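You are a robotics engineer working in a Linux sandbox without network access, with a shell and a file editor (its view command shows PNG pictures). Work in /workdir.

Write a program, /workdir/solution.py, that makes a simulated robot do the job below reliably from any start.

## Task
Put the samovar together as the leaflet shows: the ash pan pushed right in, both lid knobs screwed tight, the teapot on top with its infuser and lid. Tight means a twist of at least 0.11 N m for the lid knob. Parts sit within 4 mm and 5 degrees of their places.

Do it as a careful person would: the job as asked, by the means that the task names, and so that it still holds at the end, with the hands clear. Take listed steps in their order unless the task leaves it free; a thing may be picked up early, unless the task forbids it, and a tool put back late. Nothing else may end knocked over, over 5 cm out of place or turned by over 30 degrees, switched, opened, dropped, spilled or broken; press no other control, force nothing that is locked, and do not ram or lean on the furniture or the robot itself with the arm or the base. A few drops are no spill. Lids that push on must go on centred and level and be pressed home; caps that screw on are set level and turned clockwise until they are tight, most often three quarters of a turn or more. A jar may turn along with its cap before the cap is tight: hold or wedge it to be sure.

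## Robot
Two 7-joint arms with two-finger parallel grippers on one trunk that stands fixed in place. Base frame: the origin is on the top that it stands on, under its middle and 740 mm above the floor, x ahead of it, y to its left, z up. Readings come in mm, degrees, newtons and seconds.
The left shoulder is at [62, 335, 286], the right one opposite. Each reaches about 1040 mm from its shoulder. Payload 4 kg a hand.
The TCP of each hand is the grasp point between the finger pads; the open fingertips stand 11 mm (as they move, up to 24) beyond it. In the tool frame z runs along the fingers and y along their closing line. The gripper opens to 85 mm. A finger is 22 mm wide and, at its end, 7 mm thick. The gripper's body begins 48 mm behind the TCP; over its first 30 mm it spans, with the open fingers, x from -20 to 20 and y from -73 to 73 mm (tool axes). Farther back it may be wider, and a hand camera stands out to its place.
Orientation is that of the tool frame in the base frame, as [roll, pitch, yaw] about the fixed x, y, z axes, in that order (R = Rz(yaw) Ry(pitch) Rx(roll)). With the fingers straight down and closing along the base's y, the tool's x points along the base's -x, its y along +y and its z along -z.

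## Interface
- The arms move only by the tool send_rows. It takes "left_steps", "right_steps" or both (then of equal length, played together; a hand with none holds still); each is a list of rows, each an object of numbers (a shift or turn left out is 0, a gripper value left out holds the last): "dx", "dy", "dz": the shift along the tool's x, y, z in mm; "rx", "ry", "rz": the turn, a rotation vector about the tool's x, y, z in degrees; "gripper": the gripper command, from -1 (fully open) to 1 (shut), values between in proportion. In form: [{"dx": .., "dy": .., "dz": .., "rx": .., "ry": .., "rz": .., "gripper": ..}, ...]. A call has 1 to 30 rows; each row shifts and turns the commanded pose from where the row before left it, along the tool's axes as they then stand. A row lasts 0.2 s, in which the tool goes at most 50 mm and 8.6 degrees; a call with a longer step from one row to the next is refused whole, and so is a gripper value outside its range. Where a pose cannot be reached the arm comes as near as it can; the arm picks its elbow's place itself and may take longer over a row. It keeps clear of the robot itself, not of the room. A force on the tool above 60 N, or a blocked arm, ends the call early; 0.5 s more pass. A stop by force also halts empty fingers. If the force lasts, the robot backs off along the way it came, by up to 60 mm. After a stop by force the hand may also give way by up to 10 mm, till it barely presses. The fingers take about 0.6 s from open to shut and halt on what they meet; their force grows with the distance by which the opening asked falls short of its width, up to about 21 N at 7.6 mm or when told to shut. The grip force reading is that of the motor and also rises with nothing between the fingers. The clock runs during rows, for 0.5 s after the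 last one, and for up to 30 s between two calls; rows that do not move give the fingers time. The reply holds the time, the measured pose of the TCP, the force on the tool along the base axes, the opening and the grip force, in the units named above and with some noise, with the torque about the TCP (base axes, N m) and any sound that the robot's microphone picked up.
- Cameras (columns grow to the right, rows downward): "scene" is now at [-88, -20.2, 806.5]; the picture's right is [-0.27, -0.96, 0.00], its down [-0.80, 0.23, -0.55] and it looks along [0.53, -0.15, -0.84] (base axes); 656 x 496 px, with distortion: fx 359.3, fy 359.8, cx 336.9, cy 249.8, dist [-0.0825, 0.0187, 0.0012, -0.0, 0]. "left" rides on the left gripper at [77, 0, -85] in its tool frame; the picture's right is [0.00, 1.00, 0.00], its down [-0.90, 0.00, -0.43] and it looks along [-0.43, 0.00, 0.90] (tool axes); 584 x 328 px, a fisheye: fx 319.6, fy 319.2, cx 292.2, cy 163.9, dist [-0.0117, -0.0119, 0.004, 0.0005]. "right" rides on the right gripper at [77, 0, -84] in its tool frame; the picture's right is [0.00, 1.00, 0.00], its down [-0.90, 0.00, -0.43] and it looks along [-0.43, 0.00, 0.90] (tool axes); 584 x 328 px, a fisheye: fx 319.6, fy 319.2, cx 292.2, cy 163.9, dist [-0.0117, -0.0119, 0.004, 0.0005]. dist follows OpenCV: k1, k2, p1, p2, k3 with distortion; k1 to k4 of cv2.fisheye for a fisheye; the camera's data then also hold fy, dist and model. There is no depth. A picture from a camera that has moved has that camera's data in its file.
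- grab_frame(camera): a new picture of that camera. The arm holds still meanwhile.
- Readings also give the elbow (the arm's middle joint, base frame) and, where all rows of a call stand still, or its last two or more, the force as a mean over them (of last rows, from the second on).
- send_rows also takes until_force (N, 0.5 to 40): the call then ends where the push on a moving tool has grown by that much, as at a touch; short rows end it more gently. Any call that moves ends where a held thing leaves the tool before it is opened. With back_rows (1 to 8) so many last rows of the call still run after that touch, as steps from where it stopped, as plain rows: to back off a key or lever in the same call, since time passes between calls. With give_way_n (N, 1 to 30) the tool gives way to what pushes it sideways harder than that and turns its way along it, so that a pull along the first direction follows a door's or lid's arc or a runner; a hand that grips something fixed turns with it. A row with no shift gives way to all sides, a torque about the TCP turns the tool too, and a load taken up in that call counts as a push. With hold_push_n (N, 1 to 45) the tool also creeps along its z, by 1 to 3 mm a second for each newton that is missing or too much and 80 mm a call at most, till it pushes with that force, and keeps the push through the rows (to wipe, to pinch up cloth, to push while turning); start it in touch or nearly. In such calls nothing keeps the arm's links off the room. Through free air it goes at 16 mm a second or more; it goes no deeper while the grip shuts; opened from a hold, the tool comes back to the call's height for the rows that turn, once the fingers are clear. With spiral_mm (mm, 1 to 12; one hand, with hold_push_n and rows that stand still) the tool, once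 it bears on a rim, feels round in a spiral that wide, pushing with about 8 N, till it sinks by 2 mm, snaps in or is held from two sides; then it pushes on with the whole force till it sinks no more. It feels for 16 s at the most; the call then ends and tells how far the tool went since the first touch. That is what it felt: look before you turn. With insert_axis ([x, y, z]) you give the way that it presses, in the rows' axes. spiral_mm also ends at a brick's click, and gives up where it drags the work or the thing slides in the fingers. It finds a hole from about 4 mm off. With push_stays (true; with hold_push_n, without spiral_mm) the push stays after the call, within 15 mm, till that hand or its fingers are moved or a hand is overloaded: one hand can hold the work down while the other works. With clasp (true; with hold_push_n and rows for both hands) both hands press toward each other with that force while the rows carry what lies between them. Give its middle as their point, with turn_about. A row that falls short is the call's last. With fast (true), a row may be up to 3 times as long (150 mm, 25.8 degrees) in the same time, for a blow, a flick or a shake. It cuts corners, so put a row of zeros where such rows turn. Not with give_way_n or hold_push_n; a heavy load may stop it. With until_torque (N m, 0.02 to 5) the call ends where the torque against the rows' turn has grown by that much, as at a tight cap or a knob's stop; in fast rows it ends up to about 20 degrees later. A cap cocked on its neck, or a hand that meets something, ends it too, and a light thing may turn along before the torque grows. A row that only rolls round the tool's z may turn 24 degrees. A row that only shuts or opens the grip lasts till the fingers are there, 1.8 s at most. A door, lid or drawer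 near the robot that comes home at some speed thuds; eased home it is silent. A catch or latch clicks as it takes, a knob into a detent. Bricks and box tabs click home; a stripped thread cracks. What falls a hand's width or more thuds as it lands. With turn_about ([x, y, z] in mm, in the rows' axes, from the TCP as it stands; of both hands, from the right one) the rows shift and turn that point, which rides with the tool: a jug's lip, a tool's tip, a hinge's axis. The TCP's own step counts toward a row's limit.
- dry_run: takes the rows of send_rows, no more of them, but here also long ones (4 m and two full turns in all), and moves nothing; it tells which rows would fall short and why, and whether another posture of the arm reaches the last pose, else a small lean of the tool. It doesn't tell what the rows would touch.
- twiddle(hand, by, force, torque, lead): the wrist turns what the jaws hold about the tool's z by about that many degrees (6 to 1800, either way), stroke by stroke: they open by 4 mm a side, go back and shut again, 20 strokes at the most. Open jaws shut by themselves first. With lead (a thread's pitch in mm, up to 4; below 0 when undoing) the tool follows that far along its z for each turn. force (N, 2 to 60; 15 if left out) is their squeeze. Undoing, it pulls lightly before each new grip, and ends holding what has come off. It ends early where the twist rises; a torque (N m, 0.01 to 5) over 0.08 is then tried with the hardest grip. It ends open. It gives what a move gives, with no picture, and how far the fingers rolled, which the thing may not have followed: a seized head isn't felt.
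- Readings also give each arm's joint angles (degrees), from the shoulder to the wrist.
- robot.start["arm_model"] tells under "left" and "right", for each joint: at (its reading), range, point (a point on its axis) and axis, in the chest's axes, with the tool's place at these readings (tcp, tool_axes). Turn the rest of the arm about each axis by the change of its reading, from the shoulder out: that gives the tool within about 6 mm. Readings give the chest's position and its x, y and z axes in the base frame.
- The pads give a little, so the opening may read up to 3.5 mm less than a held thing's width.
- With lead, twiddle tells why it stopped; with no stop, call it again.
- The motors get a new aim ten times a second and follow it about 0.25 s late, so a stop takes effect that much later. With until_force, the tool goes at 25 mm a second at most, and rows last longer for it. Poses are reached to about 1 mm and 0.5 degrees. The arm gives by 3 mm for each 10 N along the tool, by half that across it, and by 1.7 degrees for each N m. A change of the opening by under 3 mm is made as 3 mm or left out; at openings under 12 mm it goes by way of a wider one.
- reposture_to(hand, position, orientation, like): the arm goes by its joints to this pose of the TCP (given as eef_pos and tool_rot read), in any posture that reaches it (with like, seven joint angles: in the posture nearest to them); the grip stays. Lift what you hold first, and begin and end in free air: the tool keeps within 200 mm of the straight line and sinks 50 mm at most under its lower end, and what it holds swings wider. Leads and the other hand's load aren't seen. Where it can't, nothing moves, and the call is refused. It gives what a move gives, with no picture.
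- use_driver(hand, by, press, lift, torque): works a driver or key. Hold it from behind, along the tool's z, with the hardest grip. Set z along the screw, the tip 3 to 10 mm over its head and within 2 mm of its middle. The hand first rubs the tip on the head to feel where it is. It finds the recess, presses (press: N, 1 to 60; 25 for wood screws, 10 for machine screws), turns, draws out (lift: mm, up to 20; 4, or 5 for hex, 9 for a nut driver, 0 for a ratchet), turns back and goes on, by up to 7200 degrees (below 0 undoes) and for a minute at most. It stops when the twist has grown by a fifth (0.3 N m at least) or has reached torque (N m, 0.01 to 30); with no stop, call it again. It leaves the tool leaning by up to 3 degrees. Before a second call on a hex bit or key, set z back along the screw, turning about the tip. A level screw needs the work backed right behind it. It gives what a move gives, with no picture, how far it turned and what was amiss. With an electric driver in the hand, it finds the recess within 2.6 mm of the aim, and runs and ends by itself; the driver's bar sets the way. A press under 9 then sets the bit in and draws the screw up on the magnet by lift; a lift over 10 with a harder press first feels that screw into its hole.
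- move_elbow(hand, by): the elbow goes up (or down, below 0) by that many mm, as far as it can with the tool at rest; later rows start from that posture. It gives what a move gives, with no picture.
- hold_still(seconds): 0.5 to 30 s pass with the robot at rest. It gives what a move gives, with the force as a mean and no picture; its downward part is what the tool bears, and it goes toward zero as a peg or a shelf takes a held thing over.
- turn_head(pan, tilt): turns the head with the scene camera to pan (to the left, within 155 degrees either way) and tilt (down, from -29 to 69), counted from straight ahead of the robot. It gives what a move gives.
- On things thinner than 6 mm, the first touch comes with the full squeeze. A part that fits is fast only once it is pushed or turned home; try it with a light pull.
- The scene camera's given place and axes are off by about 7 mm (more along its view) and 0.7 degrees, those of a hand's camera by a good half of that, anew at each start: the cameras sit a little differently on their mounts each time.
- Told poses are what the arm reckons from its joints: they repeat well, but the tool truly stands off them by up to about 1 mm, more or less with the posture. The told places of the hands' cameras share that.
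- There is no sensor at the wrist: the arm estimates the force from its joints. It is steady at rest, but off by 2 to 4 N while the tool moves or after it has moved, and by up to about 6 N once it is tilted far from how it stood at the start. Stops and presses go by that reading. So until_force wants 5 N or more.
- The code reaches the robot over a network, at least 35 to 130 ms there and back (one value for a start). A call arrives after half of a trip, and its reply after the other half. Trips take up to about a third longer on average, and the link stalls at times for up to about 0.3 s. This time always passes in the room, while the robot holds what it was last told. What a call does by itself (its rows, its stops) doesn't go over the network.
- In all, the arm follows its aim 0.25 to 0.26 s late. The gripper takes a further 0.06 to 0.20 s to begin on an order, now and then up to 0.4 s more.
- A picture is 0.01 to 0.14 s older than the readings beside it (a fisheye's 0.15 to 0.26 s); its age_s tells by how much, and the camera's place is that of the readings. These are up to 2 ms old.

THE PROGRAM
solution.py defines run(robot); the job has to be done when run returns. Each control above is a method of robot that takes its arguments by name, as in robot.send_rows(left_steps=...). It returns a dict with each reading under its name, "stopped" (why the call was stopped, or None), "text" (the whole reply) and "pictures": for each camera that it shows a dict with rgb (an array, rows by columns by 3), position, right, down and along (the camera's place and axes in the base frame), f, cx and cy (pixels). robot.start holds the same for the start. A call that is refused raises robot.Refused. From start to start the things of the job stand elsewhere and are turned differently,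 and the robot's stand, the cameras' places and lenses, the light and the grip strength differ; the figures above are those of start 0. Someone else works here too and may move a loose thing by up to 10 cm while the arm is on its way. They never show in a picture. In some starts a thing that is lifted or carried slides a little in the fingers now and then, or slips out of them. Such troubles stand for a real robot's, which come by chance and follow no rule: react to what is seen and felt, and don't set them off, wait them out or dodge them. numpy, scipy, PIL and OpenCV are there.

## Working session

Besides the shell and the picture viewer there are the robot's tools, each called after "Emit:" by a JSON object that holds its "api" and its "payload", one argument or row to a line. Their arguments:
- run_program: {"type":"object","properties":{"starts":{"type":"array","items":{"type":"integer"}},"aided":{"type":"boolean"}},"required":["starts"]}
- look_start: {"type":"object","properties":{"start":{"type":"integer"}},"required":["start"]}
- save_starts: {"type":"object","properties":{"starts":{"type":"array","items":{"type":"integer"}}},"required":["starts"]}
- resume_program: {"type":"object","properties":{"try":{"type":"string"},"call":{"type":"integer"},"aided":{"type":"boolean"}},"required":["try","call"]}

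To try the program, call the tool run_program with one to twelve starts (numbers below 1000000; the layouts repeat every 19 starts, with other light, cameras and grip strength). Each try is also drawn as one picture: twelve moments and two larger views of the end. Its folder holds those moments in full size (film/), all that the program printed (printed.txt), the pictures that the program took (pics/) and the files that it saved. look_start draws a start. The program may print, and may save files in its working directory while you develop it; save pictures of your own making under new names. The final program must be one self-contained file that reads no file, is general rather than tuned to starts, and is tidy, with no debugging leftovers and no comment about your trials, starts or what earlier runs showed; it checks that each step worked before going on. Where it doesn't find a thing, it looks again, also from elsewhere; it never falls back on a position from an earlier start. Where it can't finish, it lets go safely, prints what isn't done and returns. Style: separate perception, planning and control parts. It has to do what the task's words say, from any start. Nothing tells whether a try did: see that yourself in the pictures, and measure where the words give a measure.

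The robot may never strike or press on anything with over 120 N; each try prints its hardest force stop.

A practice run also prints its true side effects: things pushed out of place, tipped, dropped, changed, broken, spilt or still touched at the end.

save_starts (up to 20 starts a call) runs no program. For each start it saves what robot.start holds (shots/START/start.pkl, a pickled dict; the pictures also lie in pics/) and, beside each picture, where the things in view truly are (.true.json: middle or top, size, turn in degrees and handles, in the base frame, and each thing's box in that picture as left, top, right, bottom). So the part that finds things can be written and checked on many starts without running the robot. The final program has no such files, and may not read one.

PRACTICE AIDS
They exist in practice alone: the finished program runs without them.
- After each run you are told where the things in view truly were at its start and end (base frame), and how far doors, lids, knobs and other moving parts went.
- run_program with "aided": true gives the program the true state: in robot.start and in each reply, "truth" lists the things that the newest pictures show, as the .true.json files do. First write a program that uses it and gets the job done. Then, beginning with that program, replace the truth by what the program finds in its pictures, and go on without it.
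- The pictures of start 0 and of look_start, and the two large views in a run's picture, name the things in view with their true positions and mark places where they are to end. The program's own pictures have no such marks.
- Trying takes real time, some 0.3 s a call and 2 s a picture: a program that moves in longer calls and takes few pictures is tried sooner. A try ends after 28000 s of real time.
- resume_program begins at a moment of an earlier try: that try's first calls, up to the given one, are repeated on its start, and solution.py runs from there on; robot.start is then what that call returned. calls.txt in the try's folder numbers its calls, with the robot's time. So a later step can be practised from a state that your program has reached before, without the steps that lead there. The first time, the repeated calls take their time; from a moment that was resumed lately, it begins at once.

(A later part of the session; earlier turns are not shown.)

View /workdir/pics/m0.png

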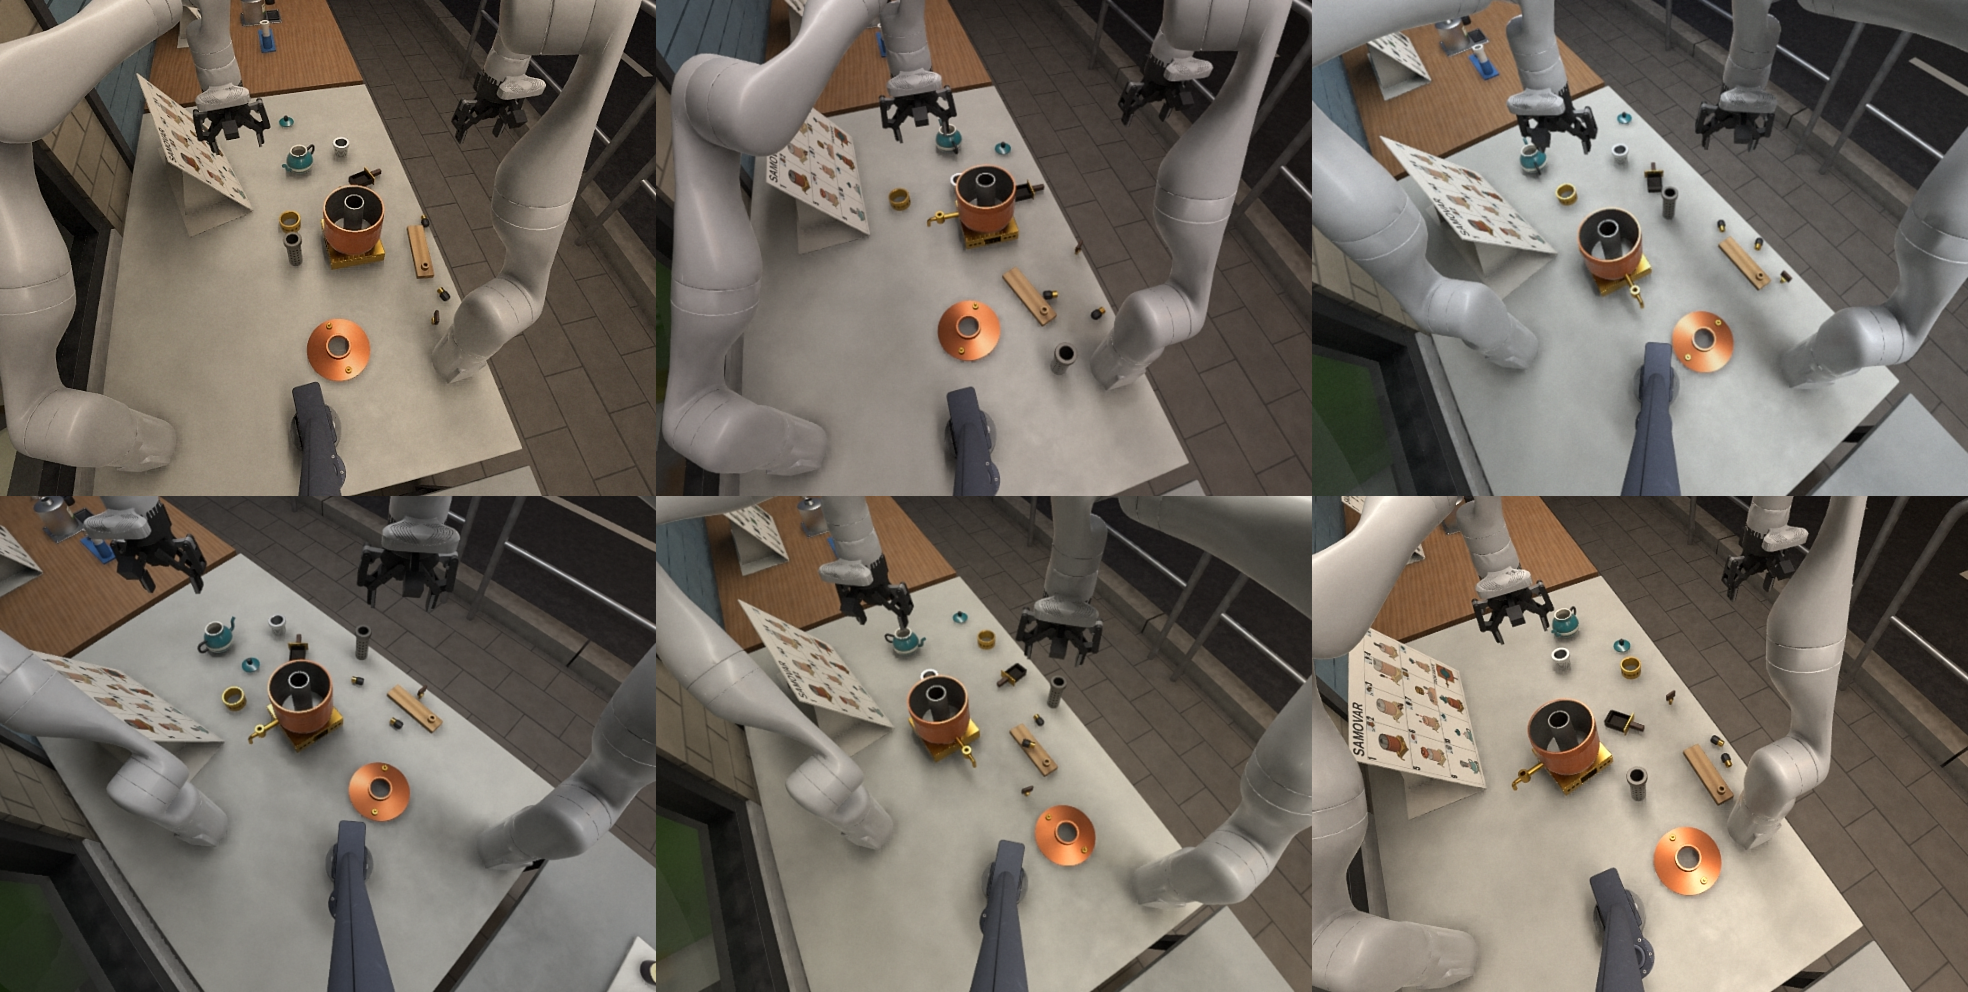

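View /workdir/pics/m1.png

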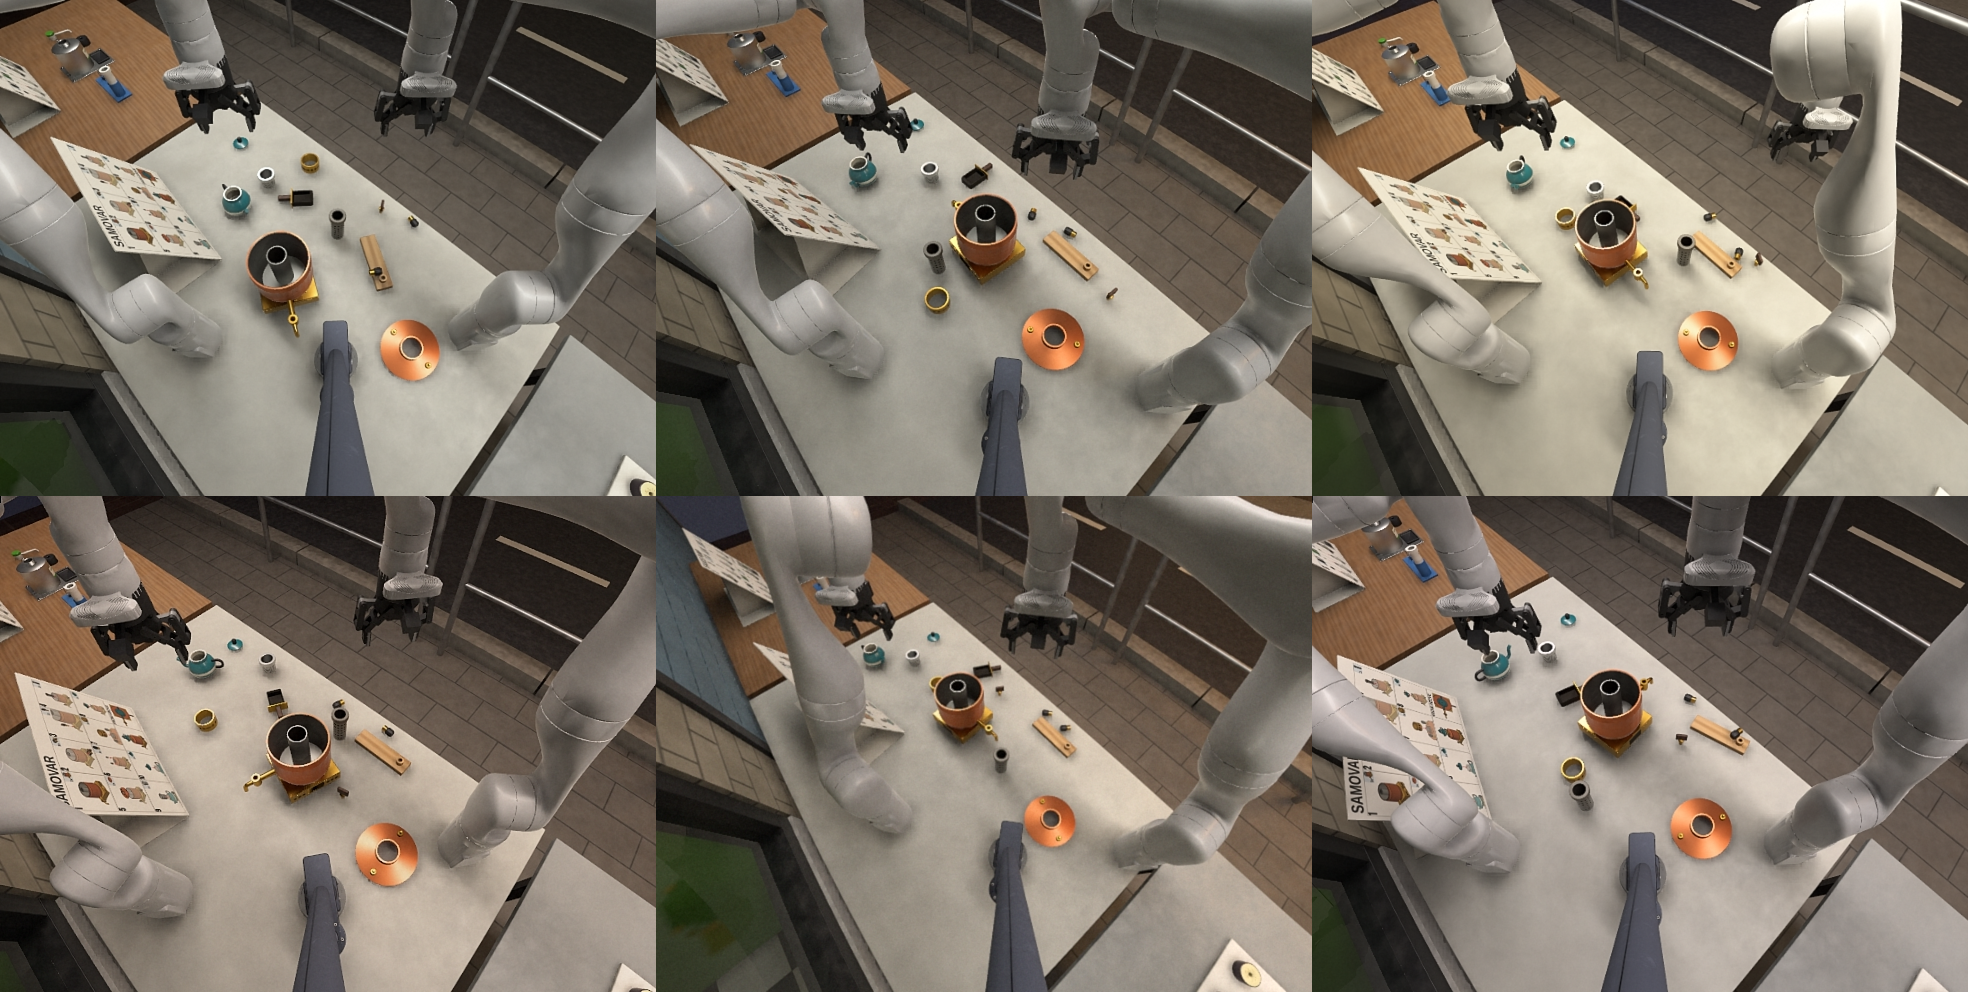

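View /workdir/pics/m2.png

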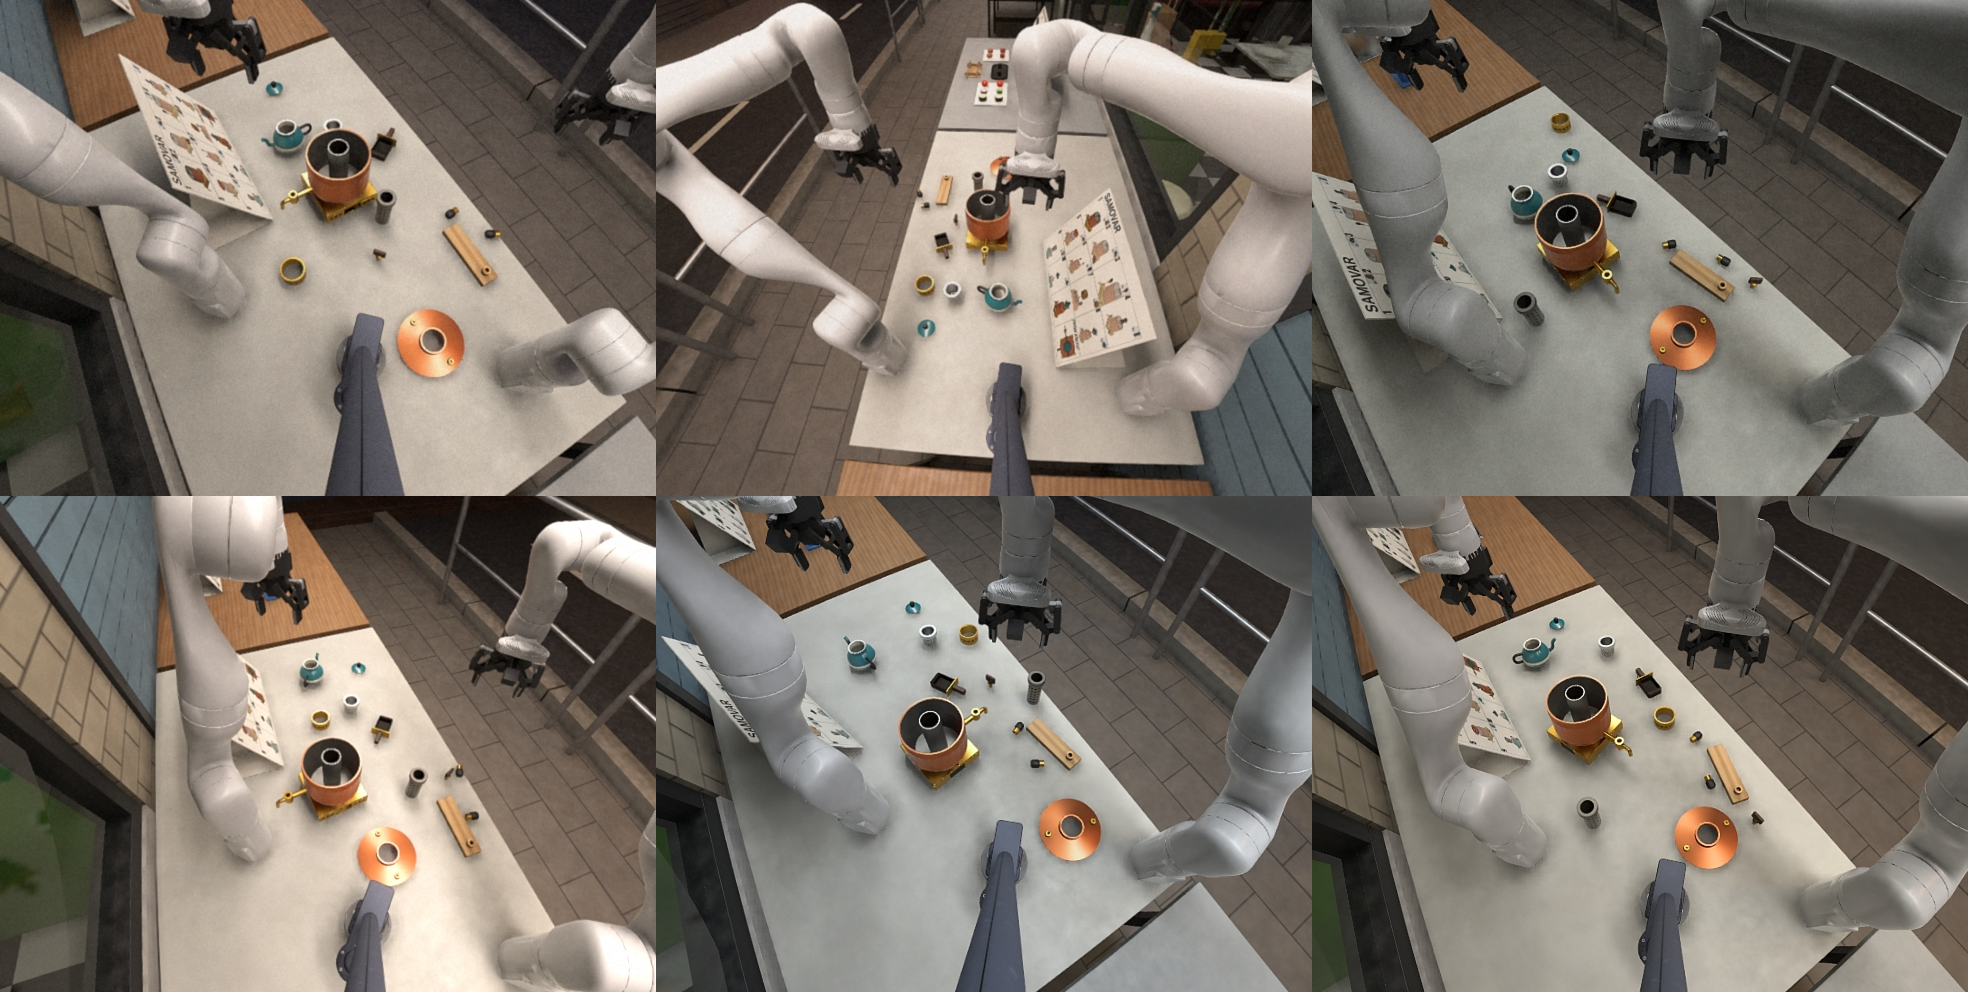

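View /workdir/shots/18/pics/000_scene.png

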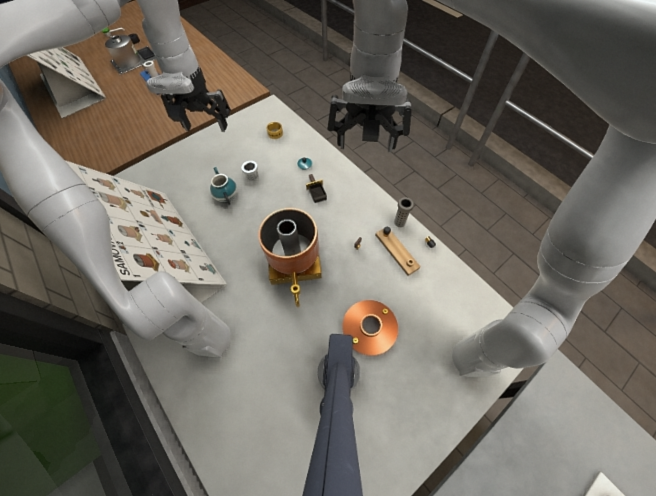

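```bash
cd /workdir; mkdir -p dev; cat > dev/mlib.py <<'EOF'
import numpy as np, time
from scipy.spatial.transform import Rotation as Rot
CAM_P=np.array([77,0,-85.]); 
CAM_R=np.array([[0,1,0],[-0.903,0,-0.4297],[-0.4297,0,0.903]]).T  # columns right, down, along in tool
def rpy(r): return Rot.from_euler('xyz',r,degrees=True).as_matrix()
def torpy(R): return Rot.from_matrix(R).as_euler('xyz',degrees=True)
def rz(a): return Rot.from_euler('z',a,degrees=True).as_matrix()
def down(yaw):
    # camera on the side of direction yaw+180
    return rz(yaw)@np.diag([-1.,1,-1])
class M:
    def __init__(s,robot):
        s.r=robot; s.st=robot.start
    def pose(s,h): return np.array(s.st[h+'_eef_pos'],float), rpy(s.st[h+'_tool_rot'])
    def rows(s,p0,R0,p1,R1,step=45,ang=8,grip=None):
        rv=Rot.from_matrix(R0.T@R1).as_rotvec(degrees=True)
        n=int(max(1,np.ceil(np.linalg.norm(p1-p0)/step),np.ceil(np.linalg.norm(rv)/ang)))
        out=[];R=R0.copy();dR=Rot.from_rotvec(rv/n,degrees=True).as_matrix()
        for i in range(n):
            d=R.T@(p1-p0)/n
            row=dict(dx=d[0],dy=d[1],dz=d[2],rx=rv[0]/n,ry=rv[1]/n,rz=rv[2]/n)
            row={k:float(v) for k,v in row.items()}
            if grip is not None: row['gripper']=grip
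            out.append(row);R=R@dR
        return out
    def send(s,h,rows,**k):
        s.st=s.r.send_rows(**{h+'_steps':rows},**k)
        if s.st['stopped']: print('STOP',s.st['stopped'])
        return s.st
    def go(s,h,p,R=None,step=45,ang=8,grip=None,**k):
        p0,R0=s.pose(h); R=R0 if R is None else R
        rows=s.rows(p0,R0,np.array(p,float),R,step,ang,grip)
        for i in range(0,len(rows),30):
            s.send(h,rows[i:i+30],**k)
            if s.st['stopped']: break
        p1,R1=s.pose(h)
        print('go',h,np.round(p,1),'err',np.round(p1-p,1),np.round(Rot.from_matrix(R1@R.T).as_rotvec(degrees=True),1),'F',s.st[h+'_contact_force'],'q',s.st[h+'_joint angles'])
    def repo(s,h,p,R,**k):
        try:
            s.st=s.r.reposture_to(hand=h,position=[float(v) for v in p],orientation=[float(v) for v in torpy(R)],**k)
            print('repo',h,np.round(p),s.st[h+'_eef_pos'],s.st[h+'_joint angles'],s.st['stopped']);return True
        except s.r.Refused as e:
            print('refused',e);return False
    def grip(s,h,g): return s.send(h,[{'gripper':g}])
    def pic(s,c): return s.r.grab_frame(camera=c)
def cam_pose(pos,along,right):
    along=np.array(along,float);along/=np.linalg.norm(along)
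    right=np.array(right,float);right-=along*(right@along);right/=np.linalg.norm(right)
    Rc=np.array([right,np.cross(along,right),along]).T
    R=Rc@CAM_R.T
    u,_,vt=np.linalg.svd(R);R=u@vt
    return np.array(pos)-R@CAM_P,R
EOF
cat > solution.py <<'EOF'
import sys,os,time
sys.path.insert(0,'/workdir/dev')
import numpy as np
def run(robot):
    print(os.getcwd(),os.listdir('.'),os.path.exists('/workdir/dev/mlib.py'),os.cpu_count())
    from mlib import M,cam_pose,down,rz
    m=M(robot)
    print(robot.start.keys()); print([a for a in dir(robot) if not a.startswith('_')])
    print(robot.start.get('truth'))
    c=np.array([601,294,133.])
    n=np.array([0,-0.89,0.45]); up=np.array([0,0.45,0.89])
    m.go('left',[543,-18,380])
    for dx,dv,dist in [(0,0,330),(-110,60,200),(0,60,200),(110,60,200),(110,-40,200),(0,-40,200),(-110,-40,200)]:
        tgt=c+np.array([dx,0,0])+up*dv
        v=np.array([0,-0.75,0.66])
        p,R=cam_pose(tgt+v*dist,-v,[1,0,0])
        m.go('left',p,R)
        t=time.time();r=m.pic('left');print(time.time()-t)
    print(r['text']); print(m.st['text']); print(m.st.keys(), m.st['pictures'].keys())
EOF
```

```text
(no output)
```

Emit:
{"api": "run_program", "payload": {
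  "starts": [5],
  "aided": true
}}

```text
start 5: the program ran to its end; ended at 8 s after 15 calls; force stops 0; side effects: none; picture: runs/003_start5/film.png
truly, at the start (base frame, mm): samovar boiler middle [369.0, 15.0, 90.0], turned -73.0 degrees; ash pan middle [427.0, -182.0, 14.0], turned -46.0 degrees; tap handle middle [444.0, -320.0, 24.0], turned 16.0 degrees; charcoal insert middle [233.0, -137.0, 51.0], turned -169.0 degrees; boiler lid middle [49.0, -173.0, 16.0], turned 10.0 degrees; teapot ring middle [596.0, -266.0, 16.0], turned 149.0 degrees; enamel teapot middle [837.0, -145.0, 36.0], turned -44.0 degrees; tea infuser middle [699.0, -93.0, 26.0], turned 2.0 degrees; teapot lid middle [700.0, -279.0, 16.0], turned -56.0 degrees; lid knob middle [224.0, -368.0, 11.0], turned 173.0 degrees; lid knob middle [282.0, -374.0, 11.0], turned -150.0 degrees; samovar leaflet middle [601.0, 294.0, 133.0], turned 1.0 degrees; small parts block middle [213.0, -309.0, 15.0], turned 4.0 degrees
truly, at the end (base frame, mm): samovar boiler middle [369.0, 15.0, 90.0], turned -73.0 degrees; ash pan middle [427.0, -182.0, 14.0], turned -46.0 degrees; tap handle middle [444.0, -320.0, 24.0], turned 16.0 degrees; charcoal insert middle [233.0, -137.0, 51.0], turned -169.0 degrees; boiler lid middle [49.0, -173.0, 16.0], turned 10.0 degrees; teapot ring middle [596.0, -266.0, 16.0], turned 149.0 degrees; enamel teapot middle [837.0, -145.0, 36.0], turned -44.0 degrees; tea infuser middle [699.0, -93.0, 26.0], turned 2.0 degrees; teapot lid middle [700.0, -279.0, 16.0], turned -56.0 degrees; lid knob middle [224.0, -368.0, 11.0], turned 173.0 degrees; lid knob middle [282.0, -374.0, 11.0], turned -150.0 degrees; samovar leaflet middle [601.0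, 294.0, 133.0], turned 1.0 degrees; small parts block middle [213.0, -309.0, 15.0], turned 4.0 degrees
 1.0] q [35.2, 50.1, -0.7, 15.9, 1.3, 117.1, 147.9]
0.8255493640899658
go left [491.  231.7 221.1] err [  51.9 -238.4  149.1] [-54.5 -54.1  71.6] F [-0.2, -0.3, -2.0] q [35.1, 49.8, -0.7, 17.5, 1.7, 116.9, 149.6]
0.6915476322174072
go left [601.  231.7 221.1] err [ -58.3 -236.1  146.5] [-54.1 -53.6  71.3] F [-0.7, -0.5, -0.7] q [34.9, 50.0, -0.8, 17.6, 1.7, 117.1, 150.2]
0.6666784286499023
go left [711.  231.7 221.1] err [-168.  -232.9  144.7] [-53.7 -53.4  70.5] F [-1.1, -0.6, 0.0] q [34.9, 50.3, -0.7, 17.5, 2.0, 117.6, 151.0]
0.9081354141235352
go left [711.  186.7 132.1] err [-163.7 -182.   229.5] [-53.6 -52.6  68.8] F [0.9, 0.7, 0.6] q [33.5, 50.9, -7.4, 17.4, 8.2, 117.7, 152.2]
0.7152390480041504
go left [601.  186.7 132.1] err [ -53.6 -179.1  225.7] [-53.3 -52.   67.6] F [0.5, 0.7, 0.3] q [35.2, 50.6, 3.7, 18.5, -0.3, 117.4, 155.6]
0.7439517974853516
go left [491.  186.7 132.1] err [  52.7 -170.9  215.7] [-51.8 -50.2  65.1] F [0.1, 1.0, 0.5] q [35.3, 50.2, 3.7, 21.4, 0.7, 116.8, 158.5]
0.6460206508636475
taken
time_s: 8.3
left_eef_pos: [543.7, 15.8, 347.8]
left_tool_rot: [173.6, -6.5, 169.4]
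left_contact_force: [0.1, 1.0, 0.5]
left_wrist_torque: [-0.05, 0.13, 0.09]
left_opening: 85.2
left_grasp_force: 0.1
left_joint angles: [35.3, 50.2, 3.7, 21.4, 0.7, 116.8, 158.5]
left_elbow: [327.1, 147.0, 555.1]
left hand out of reach, approached as far as the arm can: row 1 (row 1: joint 6 at its end (1 is at the shoulder); short by 9.0 mm and 4.0 degrees)
right_eef_pos: [460.6, -513.1, 291.7]
right_tool_rot: [180.0, 0.1, 179.9]
right_contact_force: [0.4, 0.0, -0.2]
right_wrist_torque: [0.08, 0.04, -0.01]
right_opening: 85.2
right_grasp_force: 0.0
right_joint angles: [2.4, 21.2, 39.2, 87.3, -13.6, 76.3, -142.1]
right_elbow: [215.9, -330.1, 677.0]
left joints allow a turn about the tool's z of: [20.0, -340.0]
chest position: [0.1, 0.1, 286.0]
chest axes: [[1.0, 0.0, 0.0], [0.0, 1.0, 0.0], [0.0, 0.0, 1.0]]
head pan, tilt: [-22.7, 58.9]
dict_keys(['stopped', 'text', 'time_s', 'left_eef_pos', 'left_tool_rot', 'left_contact_force', 'left_wrist_torque', 'left_opening', 'left_grasp_force', 'left_joint angles', 'left_elbow', 'left hand out of reach, approached as far as the arm can', 'right_eef_pos', 'right_tool_rot', 'right_contact_force', 'right_wrist_torque', 'right_opening', 'right_grasp_force', 'right_joint angles', 'right_elbow', "left joints allow a turn about the tool's z of", 'chest position', 'chest axes', 'head pan, tilt', 'truth', 'pictures']) dict_keys([])
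```

```bash
cd /workdir; ls -R runs/003_start5; cut -c1-600 runs/003_start5/printed.txt | head -20; cat runs/003_start5/calls.txt | cut -c1-300
```

```text
runs/003_start5:
calls.txt
film
film.png
pics
printed.txt
solution.py

runs/003_start5/film:
00_0s.png
01_0s.png
02_0s.png
03_5s.png
04_5s.png
05_5s.png
06_5s.png
07_5s.png
08_5s.png
09_8s.png
10_8s.png
11_8s.png

runs/003_start5/pics:
000_left.json
000_left.png
000_right.json
000_right.png
000_scene.json
000_scene.png
003_left.json
003_left.png
005_left.json
005_left.png
007_left.json
007_left.png
010_left.json
010_left.png
012_left.json
012_left.png
014_left.json
014_left.png
016_left.json
016_left.png
/workdir/runs/003_start5 ['.link', 'solution.py', 'printed.txt', 'pics'] True 2
dict_keys(['stopped', 'text', 'time_s', 'left_eef_pos', 'left_tool_rot', 'left_contact_force', 'left_wrist_torque', 'left_opening', 'left_grasp_force', 'left_joint angles', 'left_elbow', 'right_eef_pos', 'right_tool_rot', 'right_contact_force', 'right_wrist_torque', 'right_opening', 'right_grasp_force', 'right_joint angles', 'right_elbow', 'chest position', 'chest axes', 'head pan, tilt', 'truth', 'pictures', 'arm_model'])
['Refused', 'start']
[{'name': 'samovar boiler', 'centre': [369.0, 15.0, 90.0], 'size': [229.0, 144.0, 180.0], 'yaw': -73.0, 'tilt': 0, 'foot_top_z': [0.0, 180.0]}, {'name': 'ash pan', 'centre': [427.0, -182.0, 14.0], 'size': [58.0, 105.0, 28.0], 'yaw': -46.0, 'tilt': 0, 'foot_top_z': [0.0, 28.0]}, {'name': 'tap handle', 'centre': [444.0, -320.0, 24.0], 'size': [16.0, 30.0, 47.0], 'yaw': 16.0, 'tilt': 0, 'foot_top_z': [0.0, 47.0]}, {'name': 'charcoal insert', 'centre': [233.0, -137.0, 51.0], 'size': [45.0, 45.0, 102.0], 'yaw': -169.0, 'tilt': 0, 'foot_top_z': [0.0, 102.0]}, {'name': 'boiler lid', 'centre': [49.0, 
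go left [543 -18 380] err [0.  0.  0.1] [-0.1 -0.   0. ] F [0.8, 1.1, 0.2] q [35.4, 45.7, -0.9, 23.9, 0.5, 110.5, 144.0]
go left [601.  107.2 253.5] err [ -56.2 -118.9  120.8] [-55.1 -55.1  73.1] F [-0.5, 0.7, 1.0] q [35.2, 50.1, -0.7, 15.9, 1.3, 117.1, 147.9]
0.8255493640899658
go left [491.  231.7 221.1] err [  51.9 -238.4  149.1] [-54.5 -54.1  71.6] F [-0.2, -0.3, -2.0] q [35.1, 49.8, -0.7, 17.5, 1.7, 116.9, 149.6]
0.6915476322174072
go left [601.  231.7 221.1] err [ -58.3 -236.1  146.5] [-54.1 -53.6  71.3] F [-0.7, -0.5, -0.7] q [34.9, 50.0, -0.8, 17.6, 1.7, 117.1, 150.2]
0.6666784286499023
go left [711.  231.7 221.1] err [-168.  -232.9  144.7] [-53.7 -53.4  70.5] F [-1.1, -0.6, 0.0] q [34.9, 50.3, -0.7, 17.5, 2.0, 117.6, 151.0]
0.9081354141235352
go left [711.  186.7 132.1] err [-163.7 -182.   229.5] [-53.6 -52.6  68.8] F [0.9, 0.7, 0.6] q [33.5, 50.9, -7.4, 17.4, 8.2, 117.7, 152.2]
0.7152390480041504
go left [601.  186.7 132.1] err [ -53.6 -179.1  225.7] [-53.3 -52.   67.6] F [0.5, 0.7, 0.3] q [35.2, 50.6, 3.7, 18.5, -0.3, 117.4, 155.6]
0.7439517974853516
go left [491.  186.7 132.1] err [  52.7 -170.9  215.7] [-51.8 -50.2  65.1] F [0.1, 1.0, 0.5] q [35.3, 50.2, 3.7, 21.4, 0.7, 116.8, 158.5]
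0.6460206508636475
taken
1 1.5 s send_rows
2 2.4 s send_rows
3 2.5 s grab_frame
4 3.3 s send_rows
5 3.4 s grab_frame
6 4.2 s send_rows
7 4.3 s grab_frame
8 5.1 s send_rows
9 5.2 s grab_frame
10 6.2 s send_rows
11 6.3 s grab_frame
12 7.4 s send_rows
13 7.5 s grab_frame
14 8.3 s send_rows
15 8.4 s grab_frame
```

View /workdir/runs/003_start5/film.png

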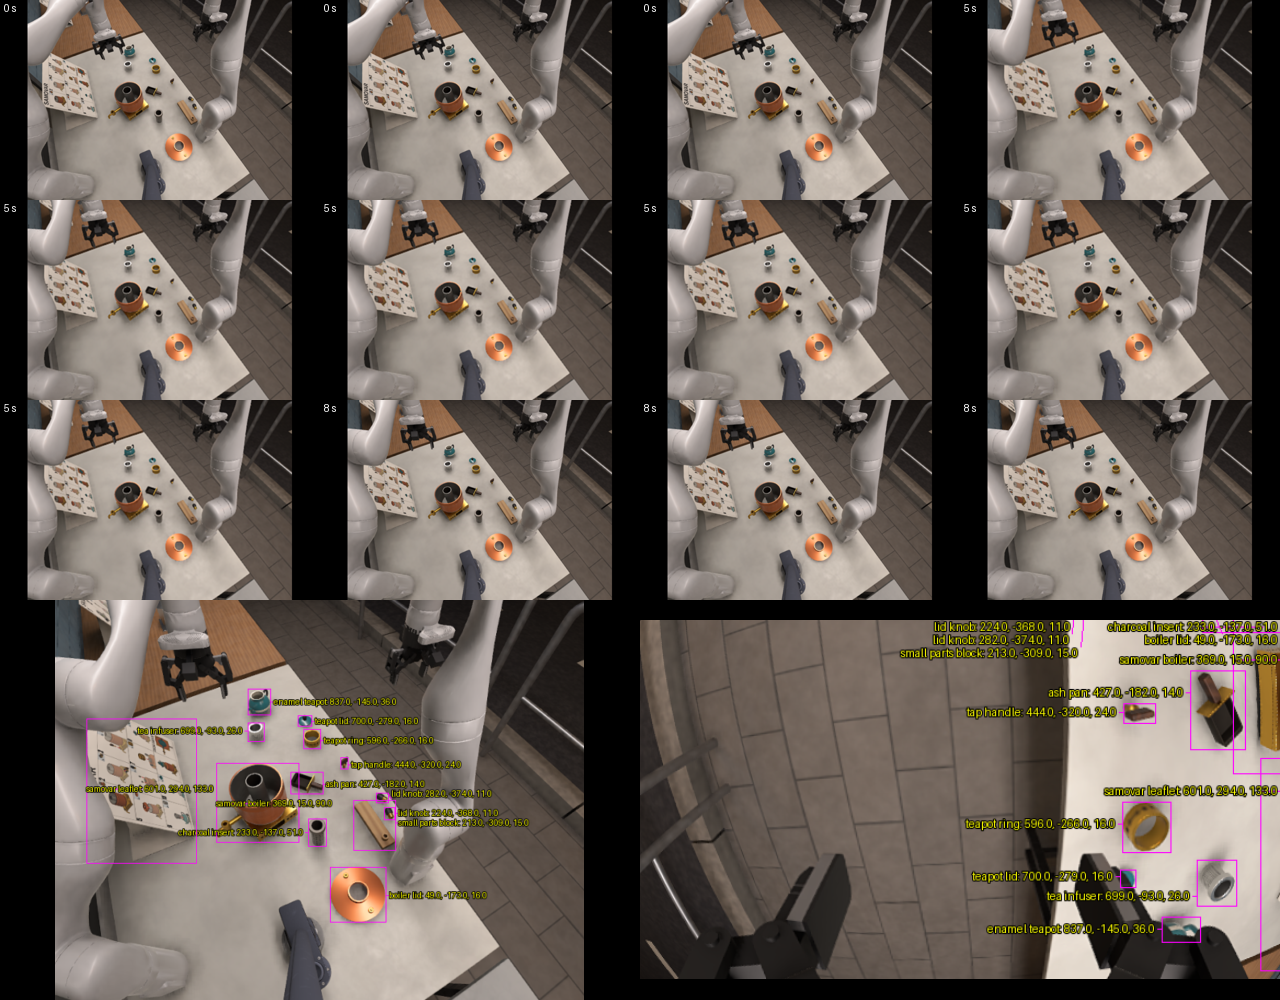

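```bash
cd /workdir; cat > solution.py <<'EOF'
import sys,os,time
sys.path.insert(0,'/workdir/dev')
import numpy as np
def run(robot):
    from mlib import M,cam_pose,down,rz
    m=M(robot)
    c=np.array([601,294,133.])
    n=np.array([0,-0.89,0.45]); up=np.array([0,0.45,0.89])
    m.repo('left',[250,250,400],down(0))
    m.go('right',[500,-200,330])
    for dx,dv,dist in [(0,0,330),(-120,90,170),(0,90,170),(120,90,170),(120,0,170),(0,0,170),(-120,0,170),(-120,-70,180),(0,-70,180),(120,-70,180)]:
        tgt=c+np.array([dx,0,0])+up*dv
        v=np.array([0,-0.8,0.6])
        p,R=cam_pose(tgt+v*dist,-v,[-1,0,0])
        m.go('right',p,R)
        r=m.pic('right')
    print(r['text']); print(m.st['text'])
    t=time.time()
    print(robot.dry_run(right_steps=[dict(dz=-100),dict(dx=100,rz=90),dict(dz=900)]),time.time()-t)
EOF
```

```text
(no output)
```

Emit:
{"api": "run_program", "payload": {
  "starts": [5],
  "aided": true
}}

```text
start 5: the program ran to its end; ended at 27 s after 23 calls; force stops 0; side effects: none; picture: runs/004_start5/film.png
truly, at the start (base frame, mm): samovar boiler middle [369.0, 15.0, 90.0], turned -73.0 degrees; ash pan middle [427.0, -182.0, 14.0], turned -46.0 degrees; tap handle middle [444.0, -320.0, 24.0], turned 16.0 degrees; charcoal insert middle [233.0, -137.0, 51.0], turned -169.0 degrees; boiler lid middle [49.0, -173.0, 16.0], turned 10.0 degrees; teapot ring middle [596.0, -266.0, 16.0], turned 149.0 degrees; enamel teapot middle [837.0, -145.0, 36.0], turned -44.0 degrees; tea infuser middle [699.0, -93.0, 26.0], turned 2.0 degrees; teapot lid middle [700.0, -279.0, 16.0], turned -56.0 degrees; lid knob middle [224.0, -368.0, 11.0], turned 173.0 degrees; lid knob middle [282.0, -374.0, 11.0], turned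 -150.0 degrees; samovar leaflet middle [601.0, 294.0, 133.0], turned 1.0 degrees; small parts block middle [213.0, -309.0, 15.0], turned 4.0 degrees
truly, at the end (base frame, mm): samovar boiler middle [369.0, 15.0, 90.0], turned -73.0 degrees; ash pan middle [427.0, -182.0, 14.0], turned -46.0 degrees; tap handle middle [444.0, -320.0, 24.0], turned 16.0 degrees; charcoal insert middle [233.0, -137.0, 51.0], turned -169.0 degrees; boiler lid middle [49.0, -173.0, 16.0], turned 10.0 degrees; teapot ring middle [596.0, -266.0, 16.0], turned 149.0 degrees; enamel teapot middle [837.0, -145.0, 36.0], turned -44.0 degrees; tea infuser middle [699.0, -93.0, 26.0], turned 2.0 degrees; teapot lid middle [700.0, -279.0, 16.0], turned -56.0 degrees; lid knob middle [224.0, -368.0, 11.0], turned 173.0 degrees; lid knob middle [282.0, -374.0, 11.0], turned -150.0 degrees; samovar leaflet middle [601.0, 294.0, 133.0], turned 1.0 degrees
.4, 82.7, -124.2]
right_elbow: [401.2, -96.9, 368.9]
right hand out of reach, approached as far as the arm can: row 2 (row 2: joint 4 at its end (1 is at the shoulder); short by 25.0 mm and 0.0 degrees)
right joints allow a turn about the tool's z of: [50.0, -300.0]
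chest position: [0.1, 0.1, 286.0]
chest axes: [[1.0, 0.0, 0.0], [0.0, 1.0, 0.0], [0.0, 0.0, 1.0]]
head pan, tilt: [-22.7, 58.9]
stops so far: 1
{'stopped': None, 'text': 'right hand would fall short: row 2, 3 (row 2: joint 7 at its end (1 is at the shoulder); short by 9.0 mm and 8.0 degrees; no clear posture reaches the last pose from here)', 'right hand would fall short': 'row 2, 3 (row 2: joint 7 at its end (1 is at the shoulder); short by 9.0 mm and 8.0 degrees; no clear posture reaches the last pose from here)', 'truth': [{'name': 'samovar boiler', 'centre': [369.0, 15.0, 90.0], 'size': [229.0, 144.0, 180.0], 'yaw': -73.0, 'tilt': 0, 'foot_top_z': [0.0, 180.0]}, {'name': 'ash pan', 'centre': [427.0, -182.0, 14.0], 'size': [58.0, 105.0, 28.0], 'yaw': -46.0, 'tilt': 0, 'foot_top_z': [0.0, 28.0]}, {'name': 'tap handle', 'centre': [444.0, -320.0, 24.0], 'size': [16.0, 30.0, 47.0], 'yaw': 16.0, 'tilt': 0, 'foot_top_z': [0.0, 47.0]}, {'name': 'charcoal insert', 'centre': [233.0, -137.0, 51.0], 'size': [45.0, 45.0, 102.0], 'yaw': -169.0, 'tilt': 0, 'foot_top_z': [0.0, 102.0]}, {'name': 'boiler lid', 'centre': [49.0, -173.0, 16.0], 'size': [144.0, 144.0, 32.0], 'yaw': 10.0, 'tilt': 0, 'foot_top_z': [0.0, 32.0]}, {'name': 'teapot ring', 'centre': [596.0, -266.0, 16.0], 'size': [58.0, 58.0, 32.0], 'yaw': 149.0, 'tilt': 0, 'foot_top_z': [0.0, 32.0]}, {'name': 'enamel teapot', 'centre': [837.0, -145.0, 36.0], 'size': [146.0, 80.0, 72.0], 'yaw': -44.0, 'tilt': 0, 'foot_top_z': [0.0, 72.0]}, {'name': 'tea infuser', 'centre': [699.0, -93.0, 26.0], 'size': [52.0, 52.0, 51.0], 'yaw': 2.0, 'tilt': 0, 'foot_top_z': [0.0, 51.0]}, {'name': 'teapot lid', 'centre': [700.0, -279.0, 16.0], 'size': [52.0, 52.0, 31.0], 'yaw': -56.0, 'tilt': 0, 'foot_top_z': [0.0, 31.0]}, {'name': 'lid knob', 'centre':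 [224.0, -368.0, 11.0], 'size': [22.0, 22.0, 33.0], 'yaw': 173.0, 'tilt': 90, 'foot_top_z': [0.0, 22.0]}, {'name': 'lid knob', 'centre': [282.0, -374.0, 11.0], 'size': [22.0, 22.0, 33.0], 'yaw': -150.0, 'tilt': 90, 'foot_top_z': [0.0, 22.0]}, {'name': 'samovar leaflet', 'centre': [601.0, 294.0, 133.0], 'size': [420.0, 193.0, 265.0], 'yaw': 1.0, 'tilt': 0, 'foot_top_z': [0.0, 265.0]}], 'pictures': {}} 0.42915987968444824
```

```bash
cd /workdir; cut -c1-300 runs/004_start5/printed.txt | head -20; cat > dev/mont.py <<'EOF'
import sys,cv2,numpy as np
out=sys.argv[1];cols=int(sys.argv[2]);sc=float(sys.argv[3]);fs=sys.argv[4:]
ims=[]
for f in fs:
    i=cv2.imread(f); i=cv2.resize(i,None,fx=sc,fy=sc,interpolation=cv2.INTER_CUBIC if sc>1 else cv2.INTER_AREA)
    cv2.putText(i,f.split('/')[-1][:-4],(4,14),0,0.5,(0,255,255),1);ims.append(i)
H=max(i.shape[0] for i in ims);W=max(i.shape[1] for i in ims)
rows=(len(ims)+cols-1)//cols
M=np.zeros((rows*H,cols*W,3),np.uint8)
for k,i in enumerate(ims): M[k//cols*H:k//cols*H+i.shape[0],k%cols*W:k%cols*W+i.shape[1]]=i
cv2.imwrite(out,M)
EOF
python3 dev/mont.py pics/a.png 3 1 $(ls runs/004_start5/pics/*right.png | tail -10)
```

```text
repo left [250 250 400] [262.1, 233.9, 407.0] [71.0, -16.7, 29.2, 99.9, 9.7, 94.5, 137.5] stopped (left hand): the arm was blocked (upper arm on something outside); the commanded pose is now the measured one
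go right [ 500 -200  330] err [ 1.2 -1.6  0.7] [ 0.1 -0.1  0. ] F [-0.1, 1.4, 0.5] q [51.8, 27.0, 58.5, 78.2, -22.8, 87.0, -175.2]
go right [601.  137.7 291.5] err [-0.7  1.6 -1.2] [-0.2  0.3 -0.1] F [0.3, 1.7, 0.4] q [38.5, 49.6, 23.5, 40.9, -43.2, 81.3, -111.9]
go right [481.  306.2 275.6] err [ 0.2 -0.6 -0.2] [-0.1 -0.2  0. ] F [0.4, 0.9, -0.2] q [57.0, 53.0, 26.3, 37.2, -41.7, 74.6, -129.0]
go right [601.  306.2 275.6] err [-58.6  -1.3   0.2] [ 0.3 -0.2 -0.2] F [-0.6, 1.8, 0.0] q [46.1, 67.5, 27.7, 2.8, -46.5, 89.3, -138.2]
go right [721.  306.2 275.6] err [-175.3   -2.    -0.8] [ 0.5 -0.3 -0.3] F [0.5, 2.1, -0.1] q [45.6, 68.1, 27.7, 1.4, -46.7, 89.6, -138.6]
go right [721.  265.7 195.5] err [-167.4   35.2   75.2] [ 0.7 -0.5 -0.3] F [-0.1, 1.7, 0.4] q [44.9, 68.6, 28.1, 1.4, -47.4, 89.2, -137.8]
go right [601.  265.7 195.5] err [-0.3  0.8  0.8] [ 0.3 -0.1  0.3] F [-1.0, 1.4, 0.4] q [43.1, 68.5, 25.8, 16.8, -46.8, 79.9, -124.8]
go right [481.  265.7 195.5] err [ 0.1 -0.4 -0.8] [-0.2 -0.1 -0. ] F [0.6, 1.0, 0.6] q [58.3, 50.2, 26.6, 59.0, -46.5, 60.9, -115.0]
go right [481.  226.2 139.2] err [ 0.   1.1 -1.1] [-0.2  0.   0. ] F [-0.1, 1.7, 1.3] q [55.9, 49.7, 23.2, 70.9, -49.6, 52.2, -104.9]
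go right [601.  226.2 139.2] err [ 0.3 -1.2  1.3] [ 0.1  0.1 -0.4] F [0.6, 1.0, -0.5] q [44.2, 62.8, 23.8, 40.9, -47.8, 67.3, -111.2]
go right [721.  226.2 139.2] err [-64.5  -0.9   0.2] [ 0.2 -0.  -0.3] F [0.5, 1.4, 0.2] q [35.2, 78.2, 24.6, 3.6, -47.4, 82.7, -124.2]
taken
time_s: 27.1
left_eef_pos: [262.7, 233.6, 407.9]
left_tool_rot: [179.1, 1.4, -179.5]
left_contact_force: [0.1, 0.1, 0.8]
left_wrist_torque: [0.05, 0.15, 0.01]
left_opening: 85.2
left_grasp_force: 0.1
```

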